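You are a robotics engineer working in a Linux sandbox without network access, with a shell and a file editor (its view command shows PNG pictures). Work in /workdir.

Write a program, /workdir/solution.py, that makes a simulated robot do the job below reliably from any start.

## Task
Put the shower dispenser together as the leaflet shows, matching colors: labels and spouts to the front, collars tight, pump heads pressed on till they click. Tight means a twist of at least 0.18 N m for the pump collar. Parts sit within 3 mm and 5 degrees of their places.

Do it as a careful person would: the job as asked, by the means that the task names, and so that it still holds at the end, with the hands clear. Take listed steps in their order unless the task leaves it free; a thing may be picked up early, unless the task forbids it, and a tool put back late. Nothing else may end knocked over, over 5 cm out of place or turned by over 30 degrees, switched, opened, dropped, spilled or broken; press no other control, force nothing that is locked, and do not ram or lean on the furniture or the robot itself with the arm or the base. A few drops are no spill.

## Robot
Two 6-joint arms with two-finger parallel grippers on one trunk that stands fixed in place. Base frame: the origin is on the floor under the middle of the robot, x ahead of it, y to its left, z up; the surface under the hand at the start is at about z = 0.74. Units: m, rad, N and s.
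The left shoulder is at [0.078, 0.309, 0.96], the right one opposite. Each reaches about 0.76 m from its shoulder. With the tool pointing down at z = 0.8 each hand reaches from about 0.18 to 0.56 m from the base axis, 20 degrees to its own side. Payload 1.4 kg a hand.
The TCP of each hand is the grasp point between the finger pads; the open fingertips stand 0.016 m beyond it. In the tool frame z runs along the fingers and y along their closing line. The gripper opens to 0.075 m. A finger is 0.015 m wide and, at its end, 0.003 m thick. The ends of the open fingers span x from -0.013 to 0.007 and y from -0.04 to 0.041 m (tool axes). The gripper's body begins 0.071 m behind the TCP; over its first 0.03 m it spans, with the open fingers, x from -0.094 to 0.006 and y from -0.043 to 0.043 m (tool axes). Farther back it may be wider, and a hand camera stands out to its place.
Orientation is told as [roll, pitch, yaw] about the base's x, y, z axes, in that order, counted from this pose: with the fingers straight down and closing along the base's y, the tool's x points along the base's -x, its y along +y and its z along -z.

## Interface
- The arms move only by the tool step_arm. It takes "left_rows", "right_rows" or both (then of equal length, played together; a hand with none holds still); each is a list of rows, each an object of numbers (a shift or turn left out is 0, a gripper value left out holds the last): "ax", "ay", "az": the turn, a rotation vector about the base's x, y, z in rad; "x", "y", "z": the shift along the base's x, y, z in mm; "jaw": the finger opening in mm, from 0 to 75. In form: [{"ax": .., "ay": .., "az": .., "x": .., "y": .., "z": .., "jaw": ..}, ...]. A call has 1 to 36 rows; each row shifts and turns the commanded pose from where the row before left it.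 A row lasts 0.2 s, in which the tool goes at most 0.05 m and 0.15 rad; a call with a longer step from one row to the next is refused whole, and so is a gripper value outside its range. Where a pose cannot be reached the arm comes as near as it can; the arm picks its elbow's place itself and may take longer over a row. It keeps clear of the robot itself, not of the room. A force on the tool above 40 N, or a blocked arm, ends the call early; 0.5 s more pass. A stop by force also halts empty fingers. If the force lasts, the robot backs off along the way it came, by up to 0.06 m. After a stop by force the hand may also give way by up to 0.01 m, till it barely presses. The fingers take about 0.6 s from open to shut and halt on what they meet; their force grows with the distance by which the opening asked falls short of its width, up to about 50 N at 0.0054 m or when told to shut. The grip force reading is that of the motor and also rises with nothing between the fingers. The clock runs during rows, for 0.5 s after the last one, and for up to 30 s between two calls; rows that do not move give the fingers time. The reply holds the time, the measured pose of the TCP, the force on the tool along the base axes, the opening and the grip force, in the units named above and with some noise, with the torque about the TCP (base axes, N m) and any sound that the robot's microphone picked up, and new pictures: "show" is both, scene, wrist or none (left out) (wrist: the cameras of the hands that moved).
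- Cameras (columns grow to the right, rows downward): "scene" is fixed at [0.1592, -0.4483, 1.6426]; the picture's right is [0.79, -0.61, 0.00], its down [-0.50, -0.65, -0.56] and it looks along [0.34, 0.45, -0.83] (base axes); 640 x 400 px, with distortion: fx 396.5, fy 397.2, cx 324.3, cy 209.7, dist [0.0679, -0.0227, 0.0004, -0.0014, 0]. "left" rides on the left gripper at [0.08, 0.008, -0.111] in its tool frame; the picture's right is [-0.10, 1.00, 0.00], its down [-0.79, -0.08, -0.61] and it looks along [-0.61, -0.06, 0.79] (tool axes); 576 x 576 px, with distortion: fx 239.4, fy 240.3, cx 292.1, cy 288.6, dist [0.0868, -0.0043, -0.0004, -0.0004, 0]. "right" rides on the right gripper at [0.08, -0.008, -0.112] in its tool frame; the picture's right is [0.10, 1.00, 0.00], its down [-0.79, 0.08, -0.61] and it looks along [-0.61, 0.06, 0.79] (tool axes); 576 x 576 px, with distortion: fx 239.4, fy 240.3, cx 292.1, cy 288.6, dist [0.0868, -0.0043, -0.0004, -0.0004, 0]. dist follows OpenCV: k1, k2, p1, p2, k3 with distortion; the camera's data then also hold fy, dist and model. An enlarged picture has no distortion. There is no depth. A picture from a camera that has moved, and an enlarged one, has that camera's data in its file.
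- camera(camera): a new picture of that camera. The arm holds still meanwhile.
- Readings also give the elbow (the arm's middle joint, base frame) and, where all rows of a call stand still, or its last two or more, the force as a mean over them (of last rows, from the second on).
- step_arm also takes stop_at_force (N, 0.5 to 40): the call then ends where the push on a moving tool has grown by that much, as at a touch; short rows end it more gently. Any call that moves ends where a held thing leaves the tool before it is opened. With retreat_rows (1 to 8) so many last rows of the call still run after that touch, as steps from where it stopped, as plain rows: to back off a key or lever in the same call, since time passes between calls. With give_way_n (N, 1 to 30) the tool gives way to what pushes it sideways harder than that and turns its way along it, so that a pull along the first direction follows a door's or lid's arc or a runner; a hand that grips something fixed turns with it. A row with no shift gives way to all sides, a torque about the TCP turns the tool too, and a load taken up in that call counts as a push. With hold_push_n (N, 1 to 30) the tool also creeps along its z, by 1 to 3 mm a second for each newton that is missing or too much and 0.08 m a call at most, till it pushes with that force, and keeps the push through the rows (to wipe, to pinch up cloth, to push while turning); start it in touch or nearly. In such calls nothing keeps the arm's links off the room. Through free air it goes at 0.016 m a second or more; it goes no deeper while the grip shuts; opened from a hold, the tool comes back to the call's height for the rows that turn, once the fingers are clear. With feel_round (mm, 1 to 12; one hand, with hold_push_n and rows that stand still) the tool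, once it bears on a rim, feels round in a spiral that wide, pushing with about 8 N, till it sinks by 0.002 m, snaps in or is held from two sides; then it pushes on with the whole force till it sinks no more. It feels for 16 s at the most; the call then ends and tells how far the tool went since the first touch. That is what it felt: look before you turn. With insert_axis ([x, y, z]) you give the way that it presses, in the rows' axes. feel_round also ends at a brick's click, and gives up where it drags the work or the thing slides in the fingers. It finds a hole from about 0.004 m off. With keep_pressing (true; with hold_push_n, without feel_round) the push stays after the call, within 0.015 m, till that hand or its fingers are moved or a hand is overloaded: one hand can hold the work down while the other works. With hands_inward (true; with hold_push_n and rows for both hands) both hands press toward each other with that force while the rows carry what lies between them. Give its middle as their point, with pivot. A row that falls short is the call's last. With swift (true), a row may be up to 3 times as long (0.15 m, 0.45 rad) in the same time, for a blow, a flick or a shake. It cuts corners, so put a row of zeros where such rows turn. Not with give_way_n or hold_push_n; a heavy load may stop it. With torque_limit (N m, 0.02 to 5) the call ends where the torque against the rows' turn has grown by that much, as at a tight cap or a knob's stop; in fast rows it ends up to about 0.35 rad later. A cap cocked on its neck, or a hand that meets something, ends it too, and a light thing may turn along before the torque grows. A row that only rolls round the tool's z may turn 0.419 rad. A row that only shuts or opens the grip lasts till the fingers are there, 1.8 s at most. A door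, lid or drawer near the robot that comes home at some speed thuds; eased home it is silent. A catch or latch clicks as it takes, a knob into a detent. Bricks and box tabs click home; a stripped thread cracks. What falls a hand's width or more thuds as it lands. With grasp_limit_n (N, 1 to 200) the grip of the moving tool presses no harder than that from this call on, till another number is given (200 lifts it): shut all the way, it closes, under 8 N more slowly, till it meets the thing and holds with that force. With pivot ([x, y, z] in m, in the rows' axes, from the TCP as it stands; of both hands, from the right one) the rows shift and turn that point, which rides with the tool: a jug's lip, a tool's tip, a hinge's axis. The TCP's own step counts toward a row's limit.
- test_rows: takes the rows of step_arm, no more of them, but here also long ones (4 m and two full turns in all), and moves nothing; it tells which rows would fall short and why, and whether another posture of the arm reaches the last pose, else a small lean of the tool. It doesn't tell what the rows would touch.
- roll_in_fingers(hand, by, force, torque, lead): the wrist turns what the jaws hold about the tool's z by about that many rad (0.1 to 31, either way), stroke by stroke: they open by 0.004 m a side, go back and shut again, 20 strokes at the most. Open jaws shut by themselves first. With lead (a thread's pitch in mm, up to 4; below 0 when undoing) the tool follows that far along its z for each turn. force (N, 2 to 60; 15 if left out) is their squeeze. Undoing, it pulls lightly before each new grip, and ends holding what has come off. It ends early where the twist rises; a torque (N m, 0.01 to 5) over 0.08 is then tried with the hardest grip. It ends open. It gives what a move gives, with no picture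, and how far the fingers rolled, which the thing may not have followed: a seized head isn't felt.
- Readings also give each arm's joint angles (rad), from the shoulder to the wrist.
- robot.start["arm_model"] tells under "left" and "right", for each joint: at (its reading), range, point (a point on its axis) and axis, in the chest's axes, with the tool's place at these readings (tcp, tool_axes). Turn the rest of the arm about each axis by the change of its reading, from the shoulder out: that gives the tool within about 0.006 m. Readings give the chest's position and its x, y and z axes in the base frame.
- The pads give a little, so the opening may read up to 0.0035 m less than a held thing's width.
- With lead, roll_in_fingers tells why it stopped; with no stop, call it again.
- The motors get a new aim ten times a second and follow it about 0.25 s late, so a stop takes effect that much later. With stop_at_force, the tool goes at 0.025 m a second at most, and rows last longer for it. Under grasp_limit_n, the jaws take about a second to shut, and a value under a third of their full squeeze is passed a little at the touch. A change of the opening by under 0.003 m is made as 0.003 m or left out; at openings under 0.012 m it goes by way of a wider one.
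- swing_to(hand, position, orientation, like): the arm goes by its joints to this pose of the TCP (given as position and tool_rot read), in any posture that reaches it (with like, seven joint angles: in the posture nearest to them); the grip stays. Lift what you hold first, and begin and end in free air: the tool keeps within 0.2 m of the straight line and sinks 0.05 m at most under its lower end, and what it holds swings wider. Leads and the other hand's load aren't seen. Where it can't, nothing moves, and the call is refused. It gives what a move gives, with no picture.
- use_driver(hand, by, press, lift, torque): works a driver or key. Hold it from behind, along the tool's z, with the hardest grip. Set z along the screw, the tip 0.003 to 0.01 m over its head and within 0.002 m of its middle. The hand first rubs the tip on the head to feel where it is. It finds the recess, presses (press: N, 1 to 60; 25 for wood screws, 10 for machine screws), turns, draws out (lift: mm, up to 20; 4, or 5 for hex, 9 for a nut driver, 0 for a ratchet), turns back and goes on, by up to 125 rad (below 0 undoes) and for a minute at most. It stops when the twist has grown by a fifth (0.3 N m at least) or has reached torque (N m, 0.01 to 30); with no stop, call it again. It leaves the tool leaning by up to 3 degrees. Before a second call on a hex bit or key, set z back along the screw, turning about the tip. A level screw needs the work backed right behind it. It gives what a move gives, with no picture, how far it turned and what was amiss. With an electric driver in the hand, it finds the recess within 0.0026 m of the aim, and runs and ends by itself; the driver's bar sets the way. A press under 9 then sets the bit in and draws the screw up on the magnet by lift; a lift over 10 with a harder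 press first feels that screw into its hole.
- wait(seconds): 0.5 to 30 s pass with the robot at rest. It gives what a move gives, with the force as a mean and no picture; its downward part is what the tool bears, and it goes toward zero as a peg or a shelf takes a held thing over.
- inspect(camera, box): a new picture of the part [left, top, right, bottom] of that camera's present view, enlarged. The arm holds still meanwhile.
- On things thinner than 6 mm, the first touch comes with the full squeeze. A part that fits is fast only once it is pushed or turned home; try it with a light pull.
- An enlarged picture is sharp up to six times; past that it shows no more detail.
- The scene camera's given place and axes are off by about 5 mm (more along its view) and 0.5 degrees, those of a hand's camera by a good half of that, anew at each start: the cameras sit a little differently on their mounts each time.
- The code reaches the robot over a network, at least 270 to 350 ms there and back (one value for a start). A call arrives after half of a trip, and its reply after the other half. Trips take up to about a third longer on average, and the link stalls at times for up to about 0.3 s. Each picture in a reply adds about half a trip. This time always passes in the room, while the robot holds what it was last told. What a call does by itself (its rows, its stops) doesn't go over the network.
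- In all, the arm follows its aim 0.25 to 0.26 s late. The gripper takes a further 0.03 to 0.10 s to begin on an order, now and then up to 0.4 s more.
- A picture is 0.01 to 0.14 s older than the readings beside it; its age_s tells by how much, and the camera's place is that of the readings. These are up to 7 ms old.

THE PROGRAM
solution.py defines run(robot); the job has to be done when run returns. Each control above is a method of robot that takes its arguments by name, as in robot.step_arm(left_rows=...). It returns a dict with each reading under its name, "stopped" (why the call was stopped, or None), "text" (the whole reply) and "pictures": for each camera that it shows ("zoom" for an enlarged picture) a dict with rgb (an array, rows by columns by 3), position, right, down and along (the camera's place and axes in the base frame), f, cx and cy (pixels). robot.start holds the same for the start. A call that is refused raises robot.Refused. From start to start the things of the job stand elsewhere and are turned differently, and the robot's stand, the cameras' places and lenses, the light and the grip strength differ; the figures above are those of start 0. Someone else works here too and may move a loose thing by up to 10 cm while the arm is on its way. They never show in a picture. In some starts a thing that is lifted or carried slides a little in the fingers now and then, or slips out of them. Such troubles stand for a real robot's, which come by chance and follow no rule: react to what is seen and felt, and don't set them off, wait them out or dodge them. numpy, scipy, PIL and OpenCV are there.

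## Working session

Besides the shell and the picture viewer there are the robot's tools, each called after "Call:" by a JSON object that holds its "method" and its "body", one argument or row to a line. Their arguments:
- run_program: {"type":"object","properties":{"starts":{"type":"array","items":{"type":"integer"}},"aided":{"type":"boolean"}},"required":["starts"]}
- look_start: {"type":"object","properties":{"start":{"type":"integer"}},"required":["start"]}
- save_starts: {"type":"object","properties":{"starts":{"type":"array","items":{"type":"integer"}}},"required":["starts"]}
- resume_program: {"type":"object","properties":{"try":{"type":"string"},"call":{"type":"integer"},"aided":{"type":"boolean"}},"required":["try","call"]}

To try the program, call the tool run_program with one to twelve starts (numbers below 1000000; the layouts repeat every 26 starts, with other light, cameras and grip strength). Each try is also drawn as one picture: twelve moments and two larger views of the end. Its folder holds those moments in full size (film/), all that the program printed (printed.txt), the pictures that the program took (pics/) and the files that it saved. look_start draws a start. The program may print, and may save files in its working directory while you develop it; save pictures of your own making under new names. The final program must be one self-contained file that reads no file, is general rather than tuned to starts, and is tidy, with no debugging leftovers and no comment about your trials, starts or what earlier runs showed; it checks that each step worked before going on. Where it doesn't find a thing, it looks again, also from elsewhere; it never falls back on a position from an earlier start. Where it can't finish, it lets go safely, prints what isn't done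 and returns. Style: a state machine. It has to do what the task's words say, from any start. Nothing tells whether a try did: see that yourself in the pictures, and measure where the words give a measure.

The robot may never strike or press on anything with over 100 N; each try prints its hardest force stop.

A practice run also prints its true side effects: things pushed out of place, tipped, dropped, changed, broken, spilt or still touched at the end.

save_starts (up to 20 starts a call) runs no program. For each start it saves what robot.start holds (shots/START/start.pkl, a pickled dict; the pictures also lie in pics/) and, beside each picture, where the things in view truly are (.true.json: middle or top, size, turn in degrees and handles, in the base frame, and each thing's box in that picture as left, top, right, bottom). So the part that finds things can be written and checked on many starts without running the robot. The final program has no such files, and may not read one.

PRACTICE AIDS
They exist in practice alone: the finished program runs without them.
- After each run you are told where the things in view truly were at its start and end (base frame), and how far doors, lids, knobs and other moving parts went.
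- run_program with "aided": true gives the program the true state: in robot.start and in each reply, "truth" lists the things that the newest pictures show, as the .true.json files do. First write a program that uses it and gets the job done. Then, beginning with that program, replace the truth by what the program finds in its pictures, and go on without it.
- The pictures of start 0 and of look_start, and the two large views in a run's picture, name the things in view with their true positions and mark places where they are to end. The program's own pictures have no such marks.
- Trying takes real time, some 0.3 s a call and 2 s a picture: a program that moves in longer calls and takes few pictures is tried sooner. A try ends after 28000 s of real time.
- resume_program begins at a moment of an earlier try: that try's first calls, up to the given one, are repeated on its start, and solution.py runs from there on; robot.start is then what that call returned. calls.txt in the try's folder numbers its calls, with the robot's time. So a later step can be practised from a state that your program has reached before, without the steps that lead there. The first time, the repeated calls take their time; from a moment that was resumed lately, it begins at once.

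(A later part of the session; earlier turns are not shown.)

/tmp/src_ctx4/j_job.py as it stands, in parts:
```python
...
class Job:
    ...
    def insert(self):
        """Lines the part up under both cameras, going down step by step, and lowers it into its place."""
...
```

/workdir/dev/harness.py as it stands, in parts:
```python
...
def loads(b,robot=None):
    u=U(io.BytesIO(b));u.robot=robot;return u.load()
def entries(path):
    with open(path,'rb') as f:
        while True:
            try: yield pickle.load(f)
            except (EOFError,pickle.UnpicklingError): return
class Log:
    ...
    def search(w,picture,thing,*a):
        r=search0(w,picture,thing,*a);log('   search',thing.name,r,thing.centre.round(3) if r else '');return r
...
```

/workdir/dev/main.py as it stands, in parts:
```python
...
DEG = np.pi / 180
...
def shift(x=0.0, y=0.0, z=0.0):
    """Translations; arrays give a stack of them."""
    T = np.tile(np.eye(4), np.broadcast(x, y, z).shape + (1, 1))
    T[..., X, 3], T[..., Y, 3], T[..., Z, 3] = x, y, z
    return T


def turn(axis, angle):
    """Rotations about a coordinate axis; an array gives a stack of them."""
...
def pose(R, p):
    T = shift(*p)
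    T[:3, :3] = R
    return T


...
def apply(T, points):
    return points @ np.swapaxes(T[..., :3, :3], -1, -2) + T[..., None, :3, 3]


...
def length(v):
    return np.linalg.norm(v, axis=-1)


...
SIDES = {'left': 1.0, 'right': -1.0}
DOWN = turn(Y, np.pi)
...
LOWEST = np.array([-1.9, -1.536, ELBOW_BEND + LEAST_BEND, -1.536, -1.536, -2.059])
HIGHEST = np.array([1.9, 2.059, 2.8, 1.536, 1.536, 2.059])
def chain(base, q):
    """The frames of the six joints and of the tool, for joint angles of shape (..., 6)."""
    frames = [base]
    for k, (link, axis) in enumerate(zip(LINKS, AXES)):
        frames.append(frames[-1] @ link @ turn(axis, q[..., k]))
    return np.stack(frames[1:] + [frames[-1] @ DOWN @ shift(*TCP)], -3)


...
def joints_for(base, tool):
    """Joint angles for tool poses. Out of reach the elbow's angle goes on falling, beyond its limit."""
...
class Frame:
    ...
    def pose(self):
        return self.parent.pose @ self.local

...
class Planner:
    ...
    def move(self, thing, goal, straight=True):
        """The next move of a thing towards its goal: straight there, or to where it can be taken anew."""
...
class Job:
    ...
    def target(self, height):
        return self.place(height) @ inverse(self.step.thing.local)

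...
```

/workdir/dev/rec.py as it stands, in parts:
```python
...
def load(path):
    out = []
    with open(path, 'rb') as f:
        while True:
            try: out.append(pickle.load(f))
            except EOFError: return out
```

```bash
cd /workdir; cat > dev/oor.py <<'E'
import sys;sys.path.insert(0,'/workdir/dev')
from harness import *
run=sys.argv[1];a,b=int(sys.argv[2]),int(sys.argv[3])
cks={e[0]:e for e in entries(f'/workdir/runs/{run}/ck.pkl')}
prev=None
for n,name,kw,r,_ in entries(f'/workdir/runs/{run}/rec.pkl'):
    if a<=n<=b and name=='step_arm':
        h='left' if 'left_rows' in kw else 'right'
        print(n,h,len(kw[h+'_rows']),[l for l in r['text'].split('\n') if not l.startswith(('left_','right_','chest','time_s'))],{k:v for k,v in r.items() if 'reach' in k})
        print('  end joints',np.degrees(r[h+'_joint angles']).round(1),r[h+'_position'],r[h+'_tool_rot'])
        mount=shift(0.06,0.3*SIDES[h],0.96)
        T=pose(Rotation.from_euler('xyz',prev[h+'_tool_rot']).as_matrix(),prev[h+'_position'])@DOWN
        print('  start',np.degrees(joints_for(mount,T)).round(1))
        for row in kw[h+'_rows']:
            T=pose(Rotation.from_rotvec([row['ax'],row['ay'],row['az']]).as_matrix()@T[:3,:3],T[:3,3]+np.array([row['x'],row['y'],row['z']])*1e-3)
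            print('    ',np.degrees(joints_for(mount,T)).round(1),T[:3,3].round(3))
        T=pose(Rotation.from_euler('xyz',r[h+'_tool_rot']).as_matrix(),r[h+'_position'])@DOWN
        print('  read',np.degrees(joints_for(mount,T)).round(1))
    prev=r if h_ok(r) else prev
    if n>b: break
E
sed -i "s/prev=r if h_ok(r) else prev/prev=r if 'left_position' in r else prev/" dev/oor.py; python3 dev/oor.py 023_start55 162 166; python3 -c "
import sys;sys.path.insert(0,'dev')
from main import *
print(np.degrees(LOWEST),np.degrees(HIGHEST))"
```

```text
162 right 8 ["right joints allow a turn about the tool's z of: [3.491, -0.698]"] {}
  end joints [  2.6  28.8   0.   59.4  73.   37.  -71.6] [0.4984, -0.172, 1.0581] [-0.115, -0.96, 1.52]
  start [ 41.7   4.3 127.7 -14.    0.2   1.7]
     [ 41.1   4.4 126.5 -12.1   1.6   2.9] [0.4  0.   0.95]
     [ 37.4   6.9 119.8  -3.9   6.5   9.4] [ 0.42 -0.01  0.96]
     [ 32.8  10.  111.4   6.7  12.8  17.8] [ 0.44 -0.03  0.96]
     [ 27.6  13.5 101.9  18.6  19.9  27.3] [ 0.46 -0.05  0.97]
     [21.7 17.5 91.2 32.1 27.8 38. ] [ 0.48 -0.08  0.99]
     [15.1 22.  79.  47.3 36.7 50.1] [ 0.49 -0.11  1.01]
     [ 8.4 26.6 66.5 63.  45.8 62.4] [ 0.5  -0.14  1.04]
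     [ 2.6 30.6 55.6 76.4 53.6 73. ] [ 0.5  -0.17  1.06]
  read [ 2.6 28.9 59.3 73.1 53.  71.6]
163 left 16 ['left hand out of reach, approached as far as the arm can: row 15 (row 15: the arm would meet the other arm; short by 0.028 m and 0.035 rad)', "left joints allow a turn about the tool's z of: [1.571, 0.0]"] {'left hand out of reach, approached as far as the arm can': 'row 15 (row 15: the arm would meet the other arm; short by 0.028 m and 0.035 rad)'}
  end joints [ 51.3  54.3   0.   64.2  22.2  59.8 -28.2] [0.3793, -0.2037, 0.8488] [-0.067, -0.836, -1.55]
  start [-21.4  45.5  56.5  54.6  -5.5  -6.7]
     [-21.5  45.4  57.2  54.4  -5.4  -6.6] [0.53 0.1  0.91]
     [-21.4  43.1  59.7  55.8  -5.4  -6.7] [0.52 0.11 0.92]
     [-21.4  39.2  63.9  58.2  -5.4  -6.7] [0.5  0.12 0.93]
     [-22.6  34.9  68.9  60.1  -6.5  -7.5] [0.47 0.12 0.93]
     [-25.9  37.2  69.5  55.3  -9.3  -9.9] [0.47 0.08 0.92]
     [-29.2  38.2  70.   51.7 -11.9 -12.3] [0.46 0.05 0.91]
     [-32.3  39.3  70.5  48.  -14.6 -14.5] [0.46 0.01 0.9 ]
     [-35.6  40.3  71.1  44.4 -17.2 -16.9] [ 0.45 -0.02  0.9 ]
     [-38.8  41.3  71.6  40.6 -19.9 -19.2] [ 0.43 -0.05  0.89]
     [-42.1  42.4  72.1  36.9 -22.6 -21.5] [ 0.41 -0.09  0.88]
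     [-45.3  43.4  72.7  33.3 -25.3 -23.9] [ 0.4  -0.12  0.88]
     [-48.4  44.4  73.2  29.8 -27.9 -26.1] [ 0.37 -0.14  0.87]
     [-51.4  45.9  73.2  26.1 -30.3 -28.2] [ 0.35 -0.17  0.87]
     [-51.7  53.2  66.2  21.9 -30.6 -28.4] [ 0.37 -0.2   0.85]
     [-51.3  60.7  60.1  18.  -30.1 -28.1] [ 0.39 -0.22  0.82]
     [-51.3  65.   56.5  15.8 -30.1 -28.1] [ 0.4  -0.23  0.8 ]
  read [-51.3  54.3  64.1  22.3 -30.3 -28.2]
165 right 14 ['right hand out of reach, approached as far as the arm can: row 1 (row 1: the arm would meet the other arm; short by 0.007 m and 0.035 rad)', "right joints allow a turn about the tool's z of: [2.967, -0.175]"] {'right hand out of reach, approached as far as the arm can': 'row 1 (row 1: the arm would meet the other arm; short by 0.007 m and 0.035 rad)'}
  end joints [  2.7  28.9   0.   59.4  73.1  37.  -71.6] [0.4985, -0.1717, 1.0579] [-0.115, -0.96, 1.52]
  start [ 2.7 28.8 59.4 73.  53.  71.6]
     [ 2.5 27.1 61.6 72.9 51.8 70.5] [ 0.49 -0.18  1.06]
     [ 1.4 25.1 63.3 73.7 49.2 67.9] [ 0.48 -0.19  1.06]
     [-0.4 22.  66.  74.8 45.3 63.9] [ 0.47 -0.21  1.06]
     [-2.2 18.9 68.6 75.7 41.4 59.8] [ 0.45 -0.23  1.06]
     [-4.  15.8 71.3 76.7 37.4 55.8] [ 0.44 -0.25  1.06]
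     [-5.8 12.6 74.  77.7 33.5 51.8] [ 0.42 -0.27  1.06]
     [-7.6  9.5 76.7 78.6 29.6 47.7] [ 0.4  -0.29  1.06]
     [-9.3  6.4 79.4 79.5 25.8 43.7] [ 0.38 -0.31  1.06]
     [-11.1   3.3  82.1  80.4  21.9  39.7] [ 0.36 -0.32  1.06]
     [-12.9   0.2  84.9  81.3  18.   35.6] [ 0.34 -0.34  1.06]
     [-14.7  -2.9  87.6  82.1  14.1  31.6] [ 0.32 -0.35  1.06]
     [-16.5  -6.   90.4  83.   10.3  27.5] [ 0.3  -0.36  1.06]
     [-18.2  -9.1  93.1  83.9   6.4  23.5] [ 0.28 -0.37  1.06]
     [-19.3 -11.   94.8  84.4   4.1  21. ] [ 0.26 -0.38  1.06]
  read [ 2.7 28.9 59.3 73.  53.  71.6]
[-108.86198107  -88.00631733   29.80360338  -88.00631733  -88.00631733
 -117.97201002] [108.86198107 117.97201002 160.42818264  88.00631733  88.00631733
 117.97201002]
```

```bash
cd /workdir; grep -l "meet\|out of reach" runs/*/printed.txt runs/*/log.txt 2>/dev/null; sed -n 95,160p src/b_shapes.py; ls runs/*/rec.pkl | wc -l; du -sh runs
```

```text
runs/020_start58/printed.txt
runs/020_start63/printed.txt
runs/022_start20/printed.txt
runs/022_start42/printed.txt
runs/023_start55/printed.txt
runs/020_start58/log.txt
runs/020_start63/log.txt
runs/022_start20/log.txt
runs/022_start42/log.txt
runs/023_start55/log.txt
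def pump_shape():
    return Shape([lathe((0, 0), (1.3, 0), (2.45, 2.5), (2.45, 67), steps=12),
                  lathe((2.45, 67), (7.05, 77), (7.05, FLANGE)),
                  lathe((7.05, FLANGE), (11.45, FLANGE), (11.45, 111), (7, 111)),
                  lathe((7, 111), (7, 123), (6, 125), (4, 125)),
                  lathe((4, 125), (4, 142), (3, STEM_TOP), (0, STEM_TOP), steps=20)])


def head_shape():
    body = lathe((0, 0), (11, 0), (11, 12), (12.4, 16), (12.4, 21.5), (11.95, 22.55), (10.9, 23), (0, 23))
    spout = closed(*[ring(k - 3.95, 3.95 - k, 15.4 + k, 22.2 - k, x, 1.7 - k)[:, [2, 0, 1]]
                     for x, k in ((-46, 1.4), (-45.4, 0.45), (-44.3, 0), (-11.5, 0))])
    return Shape([body, spout])


def trough_shape():
    shape = Shape([closed(centred(19, 94, 0, 3), centred(20.5, 95.5, 1.5, 4.5), centred(20.5, 95.5, 15, 4.5),
                          centred(18.5, 93.5, 15, 3), centred(18.5, 93.5, 2, 3))])
    shape.sharp[:] = False
    return shape


def yoke_shape():
    plate = [centred(21, 99, 0), centred(22, 100, 0), centred(22, 100, 6), centred(21, 99, 6)]
    holes = [lathe((14.6, 6), (13.6, 6), (13.6, 0), (14.6, 0), y=y) for y in SOCKETS]
    bars = [(-99.5, -PITCH - 14), (14 - PITCH, -14), (14, PITCH - 14), (PITCH + 14, 99.5)]
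    fillers = [block(-21.5, 21.5, a, b, 0.1, 5.9) for a, b in bars]
    return Shape([plate], holes, fillers + [block(a, a + 7.5, -99.5, 99.5, 0.1, 5.9) for a in (-21.5, 14)])


def rack_shape():
    return Shape([block(-20, 20, -90, 90, 111, 119), block(-20, 20, 80, 90, 0, 111), block(-20, 20, -90, -80, 0, 111)])


def collar_shape():
    return Shape([lathe((12.6, 15), (12.6, 0), (15.4, 0), (15.7, 0.6), (15.7, 18), (7.5, 18), (7.5, 15), (12.6, 15))])


@lru_cache(maxsize=64)
def hand_shape(jaw):
    """The fingers at an opening in mm, and the gripper's body, in the tool's frame."""
    h = jaw / 2
    cuts = ((-61, -91.3, 5.2, 3, 33), (-31.1, -48.1, 5.2, 2.3, 15.8), (-11, -28.9, 5.2, 0.7, 7.7),
            (11.9, -9.3, 7.4, 0, 1.9), (14.9, -4.5, 4.9, 0, 2))
    shape = Shape([closed(*[ring(a, b, h + inner, h + outer, z) for z, a, b, inner, outer in cuts]),
                   closed(*[ring(a, b, -h - outer, -h - inner, z) for z, a, b, inner, outer in cuts])],
                  fillers=[block(-94, 8, -38 - h, 38 + h, -100, -57), block(-75, -13, -31, 31, -200, -100)])
    shape.sharp[:] = False
    return shape


FINGER_BALLS = np.array([(x, y, z, r) for xs, y, z, r in (
    ((3.5, -2), 1, 13.5, 2.5), ((3.5, -5, -12), 2, 4, 3), ((2.5, -10, -22), 4, -8, 4), ((0, -16, -32), 7, -22, 6.5),
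    ((-3, -25, -48), 11, -38, 10), ((-9, -33, -56, -78), 17, -58, 16)) for x in xs]) * MM
BODY_BALLS = np.array([(x, y, -82, 17) for x in (-9, -44, -79) for y in (-28, 0, 28)] + [
    (-44, 0, -110, 33), (-44, 0, -140, 33), (-44, 0, -166, 45), (20, 2, -118, 7), (55, 5, -120, 7),
    (88, 8.5, -122.5, 17)]) * MM
TIPS, FINGERS = 16, 2 * len(FINGER_BALLS)


def hand_balls(jaw, side):
    """Balls (x, y, z, radius) that fill a hand, from the fingertips back."""
    finger = FINGER_BALLS + [0, jaw / 2, 0, 0]
    return np.vstack([np.stack([finger, finger * [1, -1, 1, 1]], 1).reshape(-1, 4), BODY_BALLS * [1, side, 1, 1]])


59
6.5G	runs
```

```bash
cd /workdir; cat > dev/meet.py <<'E'
import sys,re,glob;sys.path.insert(0,'/workdir/dev')
from harness import *
out=[]
for path in sorted(glob.glob('/workdir/runs/02[03]_*/rec.pkl')):
    run=path.split('/')[-2];prev=None
    for n,name,kw,r,_ in entries(path):
        if 'left_position' not in r: continue
        def rp(h,r): return pose(Rotation.from_euler('xyz',r[h+'_tool_rot']).as_matrix(),r[h+'_position'])@DOWN
        if name=='step_arm' and prev is not None:
            h='left' if 'left_rows' in kw else 'right';o='right' if h=='left' else 'left'
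            m=re.search(r'row (\d+): the arm would meet the other arm',r['text'])
            bad=int(m.group(1)) if m else None
            T=rp(h,prev);Ts=[]
            for row in kw[h+'_rows']:
                T=pose(Rotation.from_rotvec([row['ax'],row['ay'],row['az']]).as_matrix()@T[:3,:3],T[:3,3]+np.array([row['x'],row['y'],row['z']])*1e-3);Ts.append(T)
            if bad: Ts=Ts[:bad]
            for k,T in enumerate(Ts):
                out.append((run,n,h,k+1==bad,joints_for(shift(0.06,0.3*SIDES[h],0.96),T),joints_for(shift(0.06,0.3*SIDES[o],0.96),rp(o,prev)),r[h+'_gripper_width'],r[o+'_gripper_width']))
        prev=r
pickle.dump(out,open('/workdir/dev/meet.pkl','wb'));print(len(out),[(o[0],o[1]) for o in out if o[3]])
E
time python3 dev/meet.py; cat runs/022_start20/printed.txt runs/022_start42/printed.txt | grep -i "reach\|meet"
```

```text
21561 [('020_start58', 308), ('020_start63', 178), ('020_start63', 202), ('023_start55', 163), ('023_start55', 165)]
195 carry the left arm was stopped: left hand out of reach, approached as far as the arm can
197 carry the left arm was stopped: left hand out of reach, approached as far as the arm can
310 approach the left arm was stopped: left hand out of reach, approached as far as the arm can
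real	0m4.464s
user	0m4.069s
sys	0m0.575s
```

```bash
cd /workdir; ls runs/022_start20; sed -i "s#runs/02\[03\]_\*#runs/0[12]*#" dev/meet.py; python3 dev/meet.py; cat > dev/meet2.py <<'E'
import sys;sys.path.insert(0,'/workdir/dev')
from harness import *
out=pickle.load(open('/workdir/dev/meet.pkl','rb'))
bad=np.array([o[3] for o in out]);side=np.array([SIDES[o[2]] for o in out])
qa=np.array([o[4] for o in out]);qb=np.array([o[5] for o in out])
ql=np.where(side[:,None]>0,qa,qb);qr=np.where(side[:,None]>0,qb,qa)
FL=chain(shift(0.06,0.3,0.96),ql);FR=chain(shift(0.06,-0.3,0.96),qr)
def pts(F,s):
    T=F[:,-1]
    named={'elbow':F[:,2,:3,3],'w4':F[:,3,:3,3],'w5':F[:,4,:3,3],'tcp':T[:,:3,3],'cam':apply(T,np.array([[.08,.008*s,-.111]]))[:,0],'body':apply(T,np.array([[-.044,0,-.1]]))[:,0]}
    return named
A,B=pts(FL,1),pts(FR,-1)
segs=[('elbow','w4'),('w4','w5'),('w5','body'),('body','tcp'),('body','cam')]
t=np.linspace(0,1,6)[None,:,None]
D={}
for sa in segs:
    for sb in segs:
        a=A[sa[0]][:,None]*(1-t)+A[sa[1]][:,None]*t;b=B[sb[0]][:,None]*(1-t)+B[sb[1]][:,None]*t
        D[sa,sb]=length(a[:,:,None]-b[:,None]).min((1,2))
for k in np.nonzero(bad)[0]:
    print(out[k][:3],np.degrees(ql[k]).round(),np.degrees(qr[k]).round())
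    rows=sorted(((D[p][~bad]<D[p][k]).sum(),D[p][k],p) for p in D)[:5]
    for c,d,p in rows: print('    ',c,'%.3f'%d,p)
E
python3 dev/meet2.py
```

```text
calls.txt
ck.pkl
film
film.png
log.txt
ov.pkl
pics
printed.txt
rec.pkl
solution.py
('020_start58', 308, 'left') [-50.  39.  86.  19.   7.   4.] [12. -5. 99. 44. 38. 35.]
     4 0.115 (('w5', 'body'), ('body', 'tcp'))
     20 0.115 (('w4', 'w5'), ('body', 'tcp'))
     87 0.132 (('body', 'tcp'), ('body', 'tcp'))
     132 0.140 (('elbow', 'w4'), ('body', 'tcp'))
     314 0.199 (('elbow', 'w4'), ('w5', 'body'))
('020_start63', 178, 'left') [-34.  12. 102.  60.   0.  -8.] [30. 37. 50. 64. 38. 55.]
     69 0.240 (('elbow', 'w4'), ('elbow', 'w4'))
     86 0.187 (('w5', 'body'), ('body', 'cam'))
     86 0.240 (('w4', 'w5'), ('elbow', 'w4'))
     88 0.229 (('w4', 'w5'), ('w4', 'w5'))
     89 0.230 (('elbow', 'w4'), ('w4', 'w5'))
('020_start63', 202, 'left') [-45.  14.  98.  63.   3.  24.] [28. 18. 72. 56. 35. 46.]
     9 0.212 (('elbow', 'w4'), ('w4', 'w5'))
     11 0.212 (('w4', 'w5'), ('w4', 'w5'))
     13 0.175 (('w4', 'w5'), ('w5', 'body'))
     16 0.175 (('w4', 'w5'), ('body', 'cam'))
     17 0.180 (('w5', 'body'), ('body', 'cam'))
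('023_start55', 163, 'left') [-51.  61.  60.  18. -30. -28.] [ 3. 29. 59. 73. 53. 72.]
     347 0.164 (('elbow', 'w4'), ('body', 'tcp'))
     479 0.149 (('w4', 'w5'), ('body', 'tcp'))
     613 0.149 (('w5', 'body'), ('body', 'tcp'))
     754 0.295 (('elbow', 'w4'), ('elbow', 'w4'))
     1074 0.216 (('body', 'cam'), ('body', 'cam'))
('023_start55', 165, 'right') [-51.  54.  64.  22. -30. -28.] [ 3. 27. 62. 73. 52. 70.]
     215 0.138 (('w5', 'body'), ('body', 'tcp'))
     257 0.138 (('w4', 'w5'), ('body', 'tcp'))
     413 0.167 (('elbow', 'w4'), ('body', 'tcp'))
     415 0.282 (('elbow', 'w4'), ('elbow', 'w4'))
     590 0.208 (('body', 'cam'), ('body', 'cam'))Traceback (most recent call last):
  File "/workdir/dev/meet.py", line 15, in <module>
    T=pose(Rotation.from_rotvec([row['ax'],row['ay'],row['az']]).as_matrix()@T[:3,:3],T[:3,3]+np.array([row['x'],row['y'],row['z']])*1e-3);Ts.append(T)
                                 ~~~^^^^^^
KeyError: 'ax'
```

```bash
cd /workdir; cat > dev/hd.py <<'E'
import sys;sys.path.insert(0,'/workdir/dev')
from harness import *
e=[e for e in entries('/workdir/runs/023_start79/ck.pkl') if e[0]==784 and e[1]=='choose'][-1]
job=loads(e[2]);w=job.world;h=w.heads[1];step=[s for s in job.steps if s.thing is h][0]
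print(h.name,h.pose,np.degrees(h.tilt))
def show(m):
    if m is None: print(None);return
    a,b=h.pose@m.grip,m.target@m.grip
    print(m.arm.name,m.final,'%.2f'%m.worth,m.width,'lean %.0f -> %.0f'%(np.degrees(np.arccos(-a[2,2])),np.degrees(np.arccos(-b[2,2]))),'tilt',np.degrees(np.arccos(m.target[2,2])).round(),m.target[:3,3].round(3))
T0=h.pose.copy()
for yaw in range(0,360,45):
    c=h.centre;h.local=shift(*T0[:3,3])@turn(Z,yaw*DEG)@shift(*-T0[:3,3])@T0
    print(yaw);show(job.planner.move(h,step.goal));show(job.planner.move(h,step.goal,False))
E
time python3 dev/hd.py
```

```text
purple head [[ 0.97 -0.22  0.02  0.44]
 [ 0.05  0.1  -0.99  0.16]
 [ 0.22  0.97  0.11  0.76]
 [ 0.    0.    0.    1.  ]] 83.88188241104676
0
left True 2.50 0.022 lean 21 -> 67 tilt 1.0 [ 0.52 -0.02  0.91]
left False 6.05 0.022 lean 13 -> 12 tilt 87.0 [0.35 0.24 0.76]
45
left False 5.96 0.022 lean 19 -> 15 tilt 87.0 [0.38 0.26 0.76]
left False 5.96 0.022 lean 19 -> 15 tilt 87.0 [0.38 0.26 0.76]
90
left False 5.74 0.022 lean 38 -> 35 tilt 87.0 [0.38 0.26 0.76]
left False 5.74 0.022 lean 38 -> 35 tilt 87.0 [0.38 0.26 0.76]
135
left False 6.00 0.022 lean 14 -> 11 tilt 87.0 [0.35 0.24 0.76]
left False 6.00 0.022 lean 14 -> 11 tilt 87.0 [0.35 0.24 0.76]
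180
left True 2.53 0.022 lean 21 -> 67 tilt 1.0 [ 0.52 -0.02  0.91]
left False 5.86 0.022 lean 15 -> 16 tilt 87.0 [0.35 0.24 0.76]
225
left False 5.96 0.022 lean 15 -> 16 tilt 87.0 [0.39 0.16 0.76]
left False 5.96 0.022 lean 15 -> 16 tilt 87.0 [0.39 0.16 0.76]
270
left False 6.04 0.022 lean 13 -> 12 tilt 87.0 [0.35 0.24 0.76]
left False 6.04 0.022 lean 13 -> 12 tilt 87.0 [0.35 0.24 0.76]
315
left True 2.54 0.022 lean 21 -> 67 tilt 1.0 [ 0.52 -0.02  0.91]
left False 6.05 0.022 lean 13 -> 12 tilt 87.0 [0.35 0.24 0.76]
real	0m32.210s
user	0m31.599s
sys	0m0.672s
```

```bash
cd /workdir; cp -r src src_ctx10; sed -n 1,94p src/b_shapes.py; cat src/d_belief.py; cat dev/ed.py
```

```text
# -------------------------------------------------------------------------------------------------------- shapes

def ring(x0, x1, y0, y1, z, r=0.0, steps=4):
    """The counter-clockwise outline of a level rectangle with corners of radius r."""
    a = np.linspace(0, np.pi / 2, steps if r else 1) + np.arange(4)[:, None] * np.pi / 2
    x = np.array([[x1 - r], [x0 + r], [x0 + r], [x1 - r]]) + r * np.cos(a)
    y = np.array([[y1 - r], [y1 - r], [y0 + r], [y0 + r]]) + r * np.sin(a)
    return np.c_[x.ravel(), y.ravel(), np.full(a.size, z)]


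def centred(x, y, z, r=0.0):
    return ring(-x, x, -y, y, z, r)


def lathe(*profile, y=0.0, steps=28):
    a = np.arange(steps) * 2 * np.pi / steps
    return [np.c_[max(r, 0.01) * np.cos(a), y + max(r, 0.01) * np.sin(a), np.full(steps, z)] for r, z in profile]


def closed(*rings):
    first, last = (0.999 * r.mean(0) + 0.001 * r for r in (rings[0], rings[-1]))
    return [first, *rings, last]


def block(x0, x1, y0, y1, z0, z1, r=0.0):
    return closed(ring(x0, x1, y0, y1, z0, r), ring(x0, x1, y0, y1, z1, r))


class Shape:
    """A surface made of lofts, each a list of equally long rings. Solids give edges and take up room, details
    give only edges, and fillers only hide what is behind them."""

    def __init__(self, solids, details=(), fillers=()):
        ends, normals, triangles = [], [], []
        for k, loft in enumerate([*solids, *details, *fillers]):
            V = np.array(loft, float) * MM
            W = np.roll(V, -1, 1)
            N = unit(np.cross(W[1:] - V[:-1], V[1:] - W[:-1]))
            triangles += [np.stack([V[:-1], W[:-1], W[1:]], 2), np.stack([V[:-1], W[1:], V[1:]], 2)]
            if k < len(solids) + len(details):
                ends += [np.stack([V[1:-1], W[1:-1]], 2), np.stack([V[:-1], V[1:]], 2)]
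                normals += [np.stack([N[:-1], N[1:]], 2), np.stack([np.roll(N, 1, 1), N], 2)]
        self.ends = np.vstack([e.reshape(-1, 2, 3) for e in ends])
        self.normals = np.vstack([n.reshape(-1, 2, 3) for n in normals])
        self.sharp = (self.normals[:, 0] * self.normals[:, 1]).sum(1) < 0.5
        t = np.vstack([t.reshape(-1, 3, 3) for t in triangles])
        self.triangles = t[length(np.cross(t[:, 1] - t[:, 0], t[:, 2] - t[:, 0])) > 2e-7]
        self.pieces = [np.vstack(loft) * MM for loft in solids]
        low, high = (np.array([f(piece, 0) for piece in self.pieces]) for f in (np.min, np.max))
        self.middles, self.halves = (low + high) / 2, (high - low) / 2
        diagonal = np.array([np.abs(p - m)[:, :2].sum(1).max() for p, m in zip(self.pieces, self.middles)])
        self.corners = np.minimum((self.halves[:, :2].sum(1) - diagonal) / (2 - 2 ** 0.5), self.halves[:, :2].min(1))
        self.centre = (low.min(0) + high.max(0)) / 2
        self.radius = length(np.vstack(self.pieces) - self.centre).max()
        grids = [np.meshgrid(*[np.linspace(a, b, int((b - a) / 0.03) + 2) for a, b in zip(*box)])
                 for box in zip(low, high)]
        self.points = np.vstack([np.stack(g, -1).reshape(-1, 3) for g in grids])

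    def distance(self, points):
        """How far points of the shape's frame are from its solids; negative inside."""
        d = np.abs(points[..., None, :] - self.middles) - self.halves
        x, y = d[..., X] + self.corners, d[..., Y] + self.corners
        side = np.hypot(np.maximum(x, 0), np.maximum(y, 0)) + np.minimum(np.maximum(x, y), 0) - self.corners
        return (np.hypot(np.maximum(side, 0), np.maximum(d[..., Z], 0))
                + np.minimum(np.maximum(side, d[..., Z]), 0)).min(-1)


PITCH, SOCKET_X, FLOOR, BLOCK_TOP = 68.0, 25.5, 8.0, 36.0
SHOULDER, NECK_TOP, FLANGE, STEM_TOP = 106.3, 129.0, 108.0, 144.0
SOCKETS = (-PITCH, 0.0, PITCH)


def holder_shape():
    half, top = 26.7, BLOCK_TOP
    solids = [[centred(61.5, 106, 0, 4), centred(62.5, 107, 0, 4), centred(62.5, 107, FLOOR, 4)],
              [ring(-12.5, 61.5, -104, 104, FLOOR, 4), ring(-11.5, 62.5, -107, 107, FLOOR, 4),
               ring(-11.5, 62.5, -107, 107, top, 4), ring(-10.5, 61.5, -106, 106, top, 4)],
              block(-62.5, -55.2, -107, 107, FLOOR, 13), block(-55.2, -11.5, 97.3, 107, FLOOR, 13.7),
              block(-55.2, -11.5, -107, -97.3, FLOOR, 13.7)]
    sockets = [[ring(SOCKET_X - h, SOCKET_X + h, y - h, y + h, z, 2)
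                for h, z in ((half + 1, top), (half, top), (half, FLOOR), (half - 1, FLOOR))] for y in SOCKETS]
    walls = [(-106, -PITCH - 27.2), (27.2 - PITCH, -27.2), (27.2, PITCH - 27.2), (PITCH + 27.2, 106)]
    fillers = [block(-61.5, 61.5, -106, 106, 0, FLOOR - 0.1), block(-10.5, SOCKET_X - 27.2, -106, 106, 1, top - 0.1),
               block(SOCKET_X + 27.2, 61.5, -106, 106, 1, top - 0.1)]
    return Shape(solids, sockets, fillers + [block(-10.5, 61.5, a, b, 1, top - 0.1) for a, b in walls])


def bottle_shape():
    body = closed(*[centred(h, h, z, r) for h, z, r in ((24.5, 0, 3.3), (25.6, 0.4, 4), (26, 1.5, 4.3), (26, 103, 4.3),
                                                        (25.2, 105.3, 4), (23.5, SHOULDER, 3.3))])
    neck = lathe((12, SHOULDER), (12, 118), (12.4, 119.5), (12.4, 127), (11.4, NECK_TOP), (8.4, NECK_TOP), (8.4, 107))
    return Shape([body, neck])


# ------------------------------------------------------------------------------------------------- the estimate

class Belief:
    """A Kalman filter over the small errors of everything that is estimated, six numbers for each."""

    def __init__(self):
        self.cov = np.zeros((0, 0))
        self.members = []

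    def add(self, member, sigma):
        self.cov = np.pad(self.cov, (0, 6))
        self.cov[-6:, -6:] = np.diag(sigma ** 2)
        self.members.append(member)
        return slice(len(self.cov) - 6, len(self.cov))

    def save(self):
        return self.cov.copy(), [dict(vars(member)) for member in self.members]

    def restore(self, saved):
        self.cov = saved[0].copy()
        for member, values in zip(self.members, saved[1]):
            vars(member).update(values)

    def relative(self, a, b):
        """The pose of frame b in frame a, and how the errors twist it."""
        return inverse(a.pose) @ b.pose, adjoint(inverse(b.pose)) @ (b.jacobian() - a.jacobian())

    def learn(self, a, b, T, info, pull=0.0):
        """Takes in a measurement of the pose of frame b in frame a."""
        x = np.zeros(len(self.cov))
        for _ in range(3):
            now, J = self.relative(a, b)
            gain = self.cov @ J.T @ np.linalg.inv(np.eye(6) + info @ J @ self.cov @ J.T)
            step = gain @ (pull - info @ (twist_of(inverse(T) @ now) - J @ x)) - x
            x += step
            for member in self.members:
                member.correct(step[member.slot])
        self.cov -= gain @ (info @ J @ self.cov)
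        self.cov = (self.cov + self.cov.T) / 2


class JointErrors:
    def __init__(self, belief, sigma):
        self.belief, self.sigma, self.value = belief, sigma, np.zeros(6)
        self.slot = belief.add(self, sigma)

    def correct(self, step):
        self.value = self.value + step

    def fade(self, kept, times=1.0):
        """Keeps only this share of what is known of each error; the rest may be so many times as large as usual."""
        cov = self.belief.cov
        self.value = self.value * kept
        cov[self.slot] *= kept[:, None]
        cov[:, self.slot] *= kept
        cov[self.slot, self.slot] += np.diag((times * self.sigma) ** 2 * (1 - kept ** 2))


class Room:
    """The frame that all others hang on."""
    pose = np.eye(4)

    @staticmethod
    def jacobian():
        return 0.0


class Frame:
    """An estimated pose that rides on a parent frame."""

    def __init__(self, belief, parent, local, sigma):
        self.belief, self.parent, self.local = belief, parent, local
        self.slot = belief.add(self, sigma)

    @property
    def pose(self):
        return self.parent.pose @ self.local

    def jacobian(self):
        J = np.zeros((6, len(self.belief.cov)))
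        J[:, self.slot] = adjoint(self.pose)
        return J + self.parent.jacobian()

    def correct(self, step):
        self.local = self.local @ motion(step)

    def cov_along(self, axes, sigma, about=(0, 0, 0)):
        """The covariance of a twist whose deviations are given along other axes, about a point of this frame."""
        A = adjoint(pose(self.pose[:3, :3].T @ axes[:3, :3], about))
        return (A * sigma ** 2) @ A.T

    def loosen(self, sigma, axes=Room.pose, about=(0, 0, 0)):
        self.belief.cov[self.slot, self.slot] += self.cov_along(axes, sigma, about)

    def restart(self, parent, T, sigma, about=(0, 0, 0)):
        """Forgets what was known, and takes the frame to be at the pose T."""
        self.parent, self.local = parent, inverse(parent.pose) @ T
        self.belief.cov[self.slot] = self.belief.cov[:, self.slot] = 0
        self.loosen(sigma, about=about)

    def hang_on(self, parent):
        """Lets the frame ride on another parent from now on, with all that is known of it."""
        self.local, J = self.belief.relative(parent, self)
        self.parent = parent
        cov = self.belief.cov
        cov[self.slot] = J @ cov
        cov[:, self.slot] = cov @ J.T

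    def rename(self, change):
        """Turns the frame within its thing, by one of the thing's symmetries."""
        A, cov = adjoint(inverse(change)), self.belief.cov
        self.local = self.local @ change
        cov[self.slot] = A @ cov[self.slot]
        cov[:, self.slot] = cov[:, self.slot] @ A.T


def full(path): return path if path.startswith('/') else '/workdir/'+(path if '.' in path else f'src/{path}.py')
def sub(path,old,new,count=1):
    path=full(path)
    s=open(path).read();assert s.count(old)>=1,(path,old);open(path,'w').write(s.replace(old,new,count))
def between(path,a,b,new):
    path=full(path)
    s=open(path).read();i=s.index(a);j=s.index(b,i+1) if b else len(s);open(path,'w').write(s[:i]+new+s[j:])
```

```bash
cd /workdir; cat src/c_vision.py; awk 'length>120{print FILENAME": "FNR": "length}' src/*.py
```

```text
# -------------------------------------------------------------------------------------------------------- vision

HUES = {'teal': (172, 20, 0.20, 0.34), 'purple': (275, 24, 0.18, 0.32), 'orange': (23, 10, 0.45, 0.62),
        'light orange': (28, 13, 0.32, 0.48), 'wood': (32, 15, 0.24, 0.38)}
COLOURS = ('teal', 'purple', 'orange')


def sample(image, uv):
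    places = uv.reshape(len(uv), -1, 2).astype(np.float32)
    values = cv2.remap(image, places, None, cv2.INTER_LINEAR, borderMode=cv2.BORDER_REPLICATE)
    return values.reshape(uv.shape[:-1] + image.shape[2:])


class Lens:
    def __init__(self, raw):
        self.f = np.array([raw['f'], raw.get('fy') or raw['f']], float)
        self.c = np.array([raw['cx'], raw['cy']], float) - 0.5
        self.dist = None if raw.get('dist') is None else np.array(raw['dist'], float)
        self.size = np.array(raw['rgb'].shape[1::-1])

    def project(self, points):
        xy = points[..., :2] / np.maximum(points[..., 2:], 1e-3)
        if self.dist is not None:
            k1, k2, p1, p2, k3 = self.dist
            x, y = xy[..., 0], xy[..., 1]
            r2 = np.minimum(x * x + y * y, 3.0)
            xy = xy * (1 + r2 * (k1 + r2 * (k2 + r2 * k3)))[..., None] + np.stack(
                [2 * p1 * x * y + p2 * (r2 + 2 * x * x), p1 * (r2 + 2 * y * y) + 2 * p2 * x * y], -1)
        return xy * self.f + self.c

    def inside(self, uv, border=0):
        return ((uv >= border) & (uv <= self.size - 1 - border)).all(-1)


class Picture(Lens):
    def __init__(self, raw, camera):
        super().__init__(raw)
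        self.camera = camera
        u, _, vt = np.linalg.svd(np.c_[raw['right'], raw['down'], raw['along']])
        self.read = pose(u @ vt, raw['position'])
        self.rgb = cv2.GaussianBlur(raw['rgb'].astype(np.float32), (0, 0), 0.7)
        self.hsv = cv2.cvtColor(cv2.GaussianBlur(self.rgb, (0, 0), 0.8), cv2.COLOR_RGB2HSV)
        self.maps = {}

    def likeness(self, tint):
        """How well each pixel goes with a tint, from 0 to 1."""
        if tint not in self.maps:
            hue, saturation, value = cv2.split(self.hsv)
            if tint in HUES:
                middle, width, pale, full = HUES[tint]
                like = ramp(np.abs(hue - middle), width + 6, width) * ramp(saturation, pale, full) * ramp(value, 8, 20)
            else:
                like = ramp(saturation * value / (value + 25), 0.4, 0.25)
                like *= ramp(value, 190, 130) if tint == 'black' else ramp(value, 25, 55)
            self.maps[tint] = like.astype(np.float32)
        return self.maps[tint]

    def contrast(self, tint):
        """A map in which a thing of this tint stands higher than what is round it."""
        if tint in HUES:
            return self.likeness(tint)
        light = np.log(self.rgb + 10)
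        if tint == 'black':
            return self.likeness(tint) - light.mean(2)
        return self.likeness(tint) + light.mean(2) + 2 * np.clip(light[..., 0] - light[..., 2], -0.3, 0.25)


def hidden(points, triangles):
    """Which points lie behind any of the triangles, all in the camera's frame."""
    out = np.zeros(len(points), bool)
    if not len(points):
        return out
    flat, seen = triangles[..., :2] / np.maximum(triangles[..., 2:], 1e-3), points[:, :2] / points[:, 2:]
    depth = triangles[..., Z]
    overlap = ((flat.max(1) >= seen.min(0)) & (flat.min(1) <= seen.max(0))).all(1)
    t = triangles[(depth.max(1) > 0.005) & (depth.min(1) < points[:, Z].max()) & (overlap | (depth.min(1) < 0.005))]
    normals = np.cross(t[:, 1] - t[:, 0], t[:, 2] - t[:, 0])
    level = (normals * t[:, 0]).sum(1)
    t, normals, level = t[level < 0], normals[level < 0], level[level < 0]
    sides = np.cross(t, np.roll(t, -1, 1))
    i, j = np.nonzero((points @ sides[:, 0].T <= 0) & (points @ sides[:, 1].T <= 0) & (points @ sides[:, 2].T <= 0))
    share = level[j] / np.minimum((points[i] * normals[j]).sum(1), -1e-20)
    out[i[(1 - share) * length(points[i]) > 0.0008]] = True
    return out


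def outline(picture, shape, T, blockers, most=330):
    """Points of the shape's frame along its visible edges, the edges' outward normals in the picture, and which of
    the points lie on its silhouette. T is the shape's pose in the camera's frame."""
    A, B = apply(T, shape.ends[:, 0]), apply(T, shape.ends[:, 1])
    N = shape.normals @ T[:3, :3].T
    facing = (N * (A + B)[:, None]).sum(2) < 0
    rim = facing[:, 0] != facing[:, 1]
    edge = np.nonzero((rim | (shape.sharp & facing[:, 0])) & (np.minimum(A[:, Z], B[:, Z]) > 0.02))[0]
    span = length(picture.project(B[edge]) - picture.project(A[edge])) + 1e-9
    total = np.r_[0, np.cumsum(span)]
    places = np.arange(1.0, total[-1], max(2.5, total[-1] / 4000))
    k = np.searchsorted(total, places) - 1
    edge, t = edge[k], (places - total[k]) / span[k]
    t = (t * A[edge, Z] / (t * A[edge, Z] + (1 - t) * B[edge, Z]))[:, None]
    P = A[edge] + (B[edge] - A[edge]) * t
    keep = np.nonzero(picture.inside(picture.project(P), 4))[0]
    keep = keep[::1 + len(keep) // (2 * most)]
    itself = apply(T, shape.triangles)
    keep = keep[~hidden(P[keep], np.vstack([itself, blockers]))]
    edge, P = edge[keep], P[keep]
    uv = picture.project(P)
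    normal = unit(picture.project(P + (B[edge] - A[edge]) * 1e-3) - uv)[:, ::-1] * [1, -1]
    normal *= np.where(((picture.project(P + 1e-4 * N[edge].sum(1)) - uv) * normal).sum(1) < 0, -1, 1)[:, None]
    beyond = 3 * (P + np.c_[normal, np.zeros(len(P))] * 0.7 * MM)
    return apply(inverse(T), P), normal, rim[edge] & ~hidden(beyond, itself)


def edges_near(picture, tint, uv, normal, rim, reach):
    """For each point, the offsets along its normal of the edges that could be the thing's, and their worth."""
    steps = np.arange(-reach - 3, reach + 4)
    along = normal[:, ::-1] * [-1, 1]
    grid = (uv[:, None, None] + normal[:, None, None] * steps[:, None, None]
            + along[:, None, None] * np.array([-2.0, -1.0, 0.0, 1.0, 2.0])[:, None])
    patch = sample(picture.rgb, grid)
    colour = patch.mean(2)
    slope = length(colour[:, 2:] - colour[:, :-2])
    before, here, after = slope[:, 1:-3], slope[:, 2:-2], slope[:, 3:-1]
    log = np.log(patch + 10)
    across = ((log[:, 4:-2] - log[:, 2:-4]).mean(2) ** 2).sum(2) / 4
    skewed = ((log[:, 3:-3, 3:] - log[:, 3:-3, :2]).mean(2) ** 2).sum(2) / 9
    worth = ((here >= before) & (here > after)) * across / (across + 3 * skewed + 0.035 ** 2)
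    like = sample(picture.likeness(tint), grid[:, :, 2])
    inner, outer = like[:, :-6], like[:, 6:]
    if tint in HUES:
        strongest = worth.max(1)
        worth *= np.where(rim[:, None], 0.1 + inner * (0.9 - 0.25 * outer), 0.1 + 0.7 * np.maximum(inner, outer))
        # A glossy side goes pale towards its edge; the colour deeper inside then speaks for it.
        depths = length(uv.std(0)) * np.array([[0.06], [0.15], [0.3], [0.5], [0.8]])
        deep = sample(picture.likeness(tint), uv[:, None] - normal[:, None] * depths)
        worth *= np.maximum(0.75 * deep.max(1) * strongest / (worth.max(1) + 1e-6), 1)[:, None]
    else:
        worth *= 0.25 + 0.75 * inner
    if tint == 'black':
        worth *= np.where(rim[:, None] & (colour[:, 5:-1] < colour[:, 1:-5]).all(2), 0.4, 1.0)
    offsets = steps[3:-3] + np.clip(0.5 * (before - after) / np.minimum(before - 2 * here + after, -1e-9), -0.5, 0.5)
    best = np.argsort(-worth, 1)[:, :6 if reach > 8 else 3]
    return np.take_along_axis(offsets, best, 1), np.take_along_axis(worth, best, 1)


@dataclass
class Match:
    """What a picture says of a pose T: the cost of a twist d from it is d' info d / 2 - pull' d. Support is the share
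    of the outline that was found."""
    T: np.ndarray
    info: np.ndarray = None
    pull: np.ndarray = None
    support: float = 0.0
    points: int = 0


def register(picture, shape, tint, T, cov, blockers):
    """Matches a shape's edges to the picture, from many guesses drawn round T with the covariance cov. It allows for
    two flaws of the shape, being a little too fat and too large, so its size says little of how far it is."""
    root = np.linalg.cholesky(cov + 1e-12 * np.eye(6))
    random = np.random.default_rng(0)
    z, scatter = np.zeros(6), np.eye(6)
    for guesses in (70, 12, 1):
        here = T @ motion(root @ z)
        points, normal, rim = outline(picture, shape, here, blockers)
        if len(points) < 12:
            return Match(T)
        P = apply(here, points)
        uv = picture.project(P)
        gain = np.stack([((picture.project(P + 1e-5 * a) - uv) * normal).sum(1) for a in here[:3, :3].T], 1) / 1e-5
        J = np.c_[gain, np.cross(points, gain)]
        A = J @ root
        doubt = np.percentile(np.sqrt(((A @ scatter) * A).sum(1)), 80)
        blur = picture.f[0] / np.median(P[:, Z]) * 0.2 * MM
        fine = max(0.9, blur)
        offsets, worth = edges_near(picture, tint, uv, normal, rim, int(min(2.8 * doubt + 2 * fine + 1, 70)))
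        offsets += (A @ z)[:, None]
        share = min(1.0, 25 / len(points))
        trials = z + random.standard_normal((guesses, 6)) @ np.linalg.cholesky(scatter).T
        trials[0] = z
        for width in np.geomspace(max(fine, 0.45 * doubt), fine, 7):
            near = worth * np.exp(-0.5 * ((offsets - (trials @ A.T)[..., None]) / width) ** 2)
            total = near.sum(2) + 1e-12
            target = (near * offsets).sum(2) / total
            weight = total / (total + 0.2) * share / (0.12 + blur ** 2 + 0.25 * (width - fine) ** 2)
            H = (A.T * weight[:, None]) @ A + np.eye(6)
            trials = np.linalg.solve(H, ((weight * target) @ A)[..., None])[..., 0]
        count = np.where(rim, 1.0, 0.3)
        count /= (np.abs(normal @ normal.T) ** 8 @ count + 0.15 * count.sum())
        support = near.max(2) @ count / count.sum()
        k = np.argmax(support - 0.006 * (trials ** 2).sum(1))
        misses, z = target[k] - A @ z, trials[k]
        scatter = np.linalg.inv(np.eye(6) + (H[k] - np.eye(6)) * (0.004 if guesses > 12 else 0.1))
    outward = points - points.mean(0)
    flaws = np.c_[0.7 * blur * rim, 0.2 * MM * (gain * outward).sum(1) / length(outward).mean()]
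    weighted = (J.T - J.T * weight[k] @ flaws @ np.linalg.solve(flaws.T * weight[k] @ flaws + np.eye(2), flaws.T)) * weight[k]
    return Match(here, weighted @ J, weighted @ misses, support[k], len(points))


class Chart:
    """A picture as seen from above: how much it shows of a tint on level planes, and where it shows anything."""

    def __init__(self, picture, tint, bodies, allowed):
        self.picture, self.allowed, self.eye = picture, allowed, picture.camera.pose[:3, 3]
        self.view = inverse(picture.camera.pose)
        free = np.ones(picture.rgb.shape[:2], np.uint8)
        for T, shape in bodies:
            for P in (apply(self.view @ T, piece) for piece in shape.pieces):
                if P[:, Z].min() > 0.02:
                    cv2.fillConvexPoly(free, cv2.convexHull(np.int32(np.clip(picture.project(P), -9999, 9999))), 0)
        self.maps = np.dstack([picture.contrast(tint), cv2.erode(free, np.ones((5, 5), np.uint8))]).astype(np.float32)

    def plane(self, xs, ys, height):
        places = np.stack([*np.meshgrid(xs, ys), np.full((len(ys), len(xs)), height)], -1)
        P = apply(self.view, places)
        uv = self.picture.project(P)
        values, free = cv2.split(sample(self.maps, uv))
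        seen = free * (self.picture.inside(uv) & (P[..., Z] > 0.05) & self.allowed(places))
        return places, values * seen, seen

    def spots(self, middle, radius, height, size):
        """The places round a point, at a height, where there is a spot of about this size."""
        step = 0.004
        steps = np.arange(-radius - size, radius + size, step)
        places, values, seen = self.plane(middle[X] + steps, middle[Y] + steps, height)
        narrow, wide = (cv2.GaussianBlur(values, (0, 0), s / step) / (cv2.GaussianBlur(seen, (0, 0), s / step) + 0.02)
                        for s in (0.3 * size, 0.9 * size))
        spot = (narrow - wide) * seen
        peak = (spot > 0.05) & (spot == cv2.dilate(spot, np.ones((7, 7), np.uint8)))
        peak &= length((places - middle)[..., :2]) < radius
        return places[peak][np.argsort(-spot[peak])[:5]]

    def overlay(self, shape, poses, play):
        """Slides the silhouettes of a shape at poses of one place by up to play metres. Gives for each how well it
        stands out where it does so best, and the pose that has it there."""
        centre = apply(poses, shape.centre[None]).mean((0, 1))
        rays = [apply(poses, piece) - self.eye for piece in shape.pieces]
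        flat = [(self.eye - centre + r * (centre[Z] - self.eye[Z]) / np.minimum(r[..., Z:], -0.03))[..., :2] for r in rays]
        rim = min(0.25 * shape.radius, 0.008)
        half, cell = 40, (max(np.abs(f).max() for f in flat) + rim) / 40
        slack = int(play / cell)
        steps = np.arange(-half - slack, half + slack + 1) * cell
        _, values, seen = self.plane(centre[X] + steps, centre[Y] + steps, centre[Z])
        band = cv2.getStructuringElement(cv2.MORPH_ELLIPSE, (2 * max(1, round(rim / cell)) + 1,) * 2)
        found = []
        for k, T in enumerate(poses):
            mask = np.zeros((2 * half + 1,) * 2, np.float32)
            for corners in flat:
                cv2.fillConvexPoly(mask, cv2.convexHull(np.int32((corners[k] / cell + half) * 16)), 1, shift=4)
            inner, inner_seen, outer, outer_seen = (cv2.matchTemplate(image, part / max(part.sum(), 1), cv2.TM_CCORR)
                                                    for part in (mask, cv2.dilate(mask, band) - mask)
                                                    for image in (values, seen))
            score = inner / (inner_seen + 1e-3) - outer / (outer_seen + 1e-3)
            _, best, _, place = cv2.minMaxLoc(score * ramp(inner_seen, 0.25, 1) ** 0.4 * ramp(outer_seen, 0.2, 0.5))
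            found.append((best, shift(*(np.array(place) - slack) * cell) @ T))
        return found

    def trace(self, shape, poses, radius):
        """Like overlay, but for a flat thing that is as bright as the table: it goes by how well the plan of the shape
        follows edges, both lengthways and across."""
        def slopes(image):
            return np.dstack([cv2.Sobel(image, cv2.CV_32F, 1, 0), cv2.Sobel(image, cv2.CV_32F, 0, 1)]) / 8

        centre, cell = apply(poses, shape.centre[None]).mean((0, 1)), 0.0015
        half, slack = int(shape.radius / cell) + 3, int(radius / cell)
        steps = np.arange(-half - slack, half + slack + 1) * cell
        _, values, seen = self.plane(centre[X] + steps, centre[Y] + steps, centre[Z])
        slope = slopes(values) * cv2.erode(seen, np.ones((3, 3), np.uint8))[..., None]
        found = []
        for T in poses:
            mask, axes = np.zeros((2 * half + 1,) * 2, np.float32), np.float32(turn(Z, yaw_of(T))[:2, :2])
            for piece in shape.pieces:
                corners = (apply(T, piece) - centre)[:, :2] / cell + half
                cv2.fillConvexPoly(mask, cv2.convexHull(np.int32(corners * 16)), 1, shift=4)
            edges, sides, score = cv2.split((slope @ axes) ** 2), cv2.split((slopes(mask) @ axes) ** 2), 1
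            for edge, other, side in zip(edges, edges[::-1], sides):
                worth = cv2.dilate(edge / (edge + 3 * other + 0.035 ** 2), np.ones((3, 3), np.uint8))
                score = score * cv2.matchTemplate(worth, side / side.sum(), cv2.TM_CCORR)
            _, best, _, place = cv2.minMaxLoc(score)
            found.append((best, shift(*(np.array(place) - slack) * cell) @ T))
        return found


src/c_vision.py: 196: 126
src/c_vision.py: 238: 123
src/f_parts.py: 80: 124
src/f_parts.py: 82: 126
src/i_driver.py: 99: 122
src/i_driver.py: 100: 122
src/j_job.py: 206: 124
src/j_job.py: 246: 124
```

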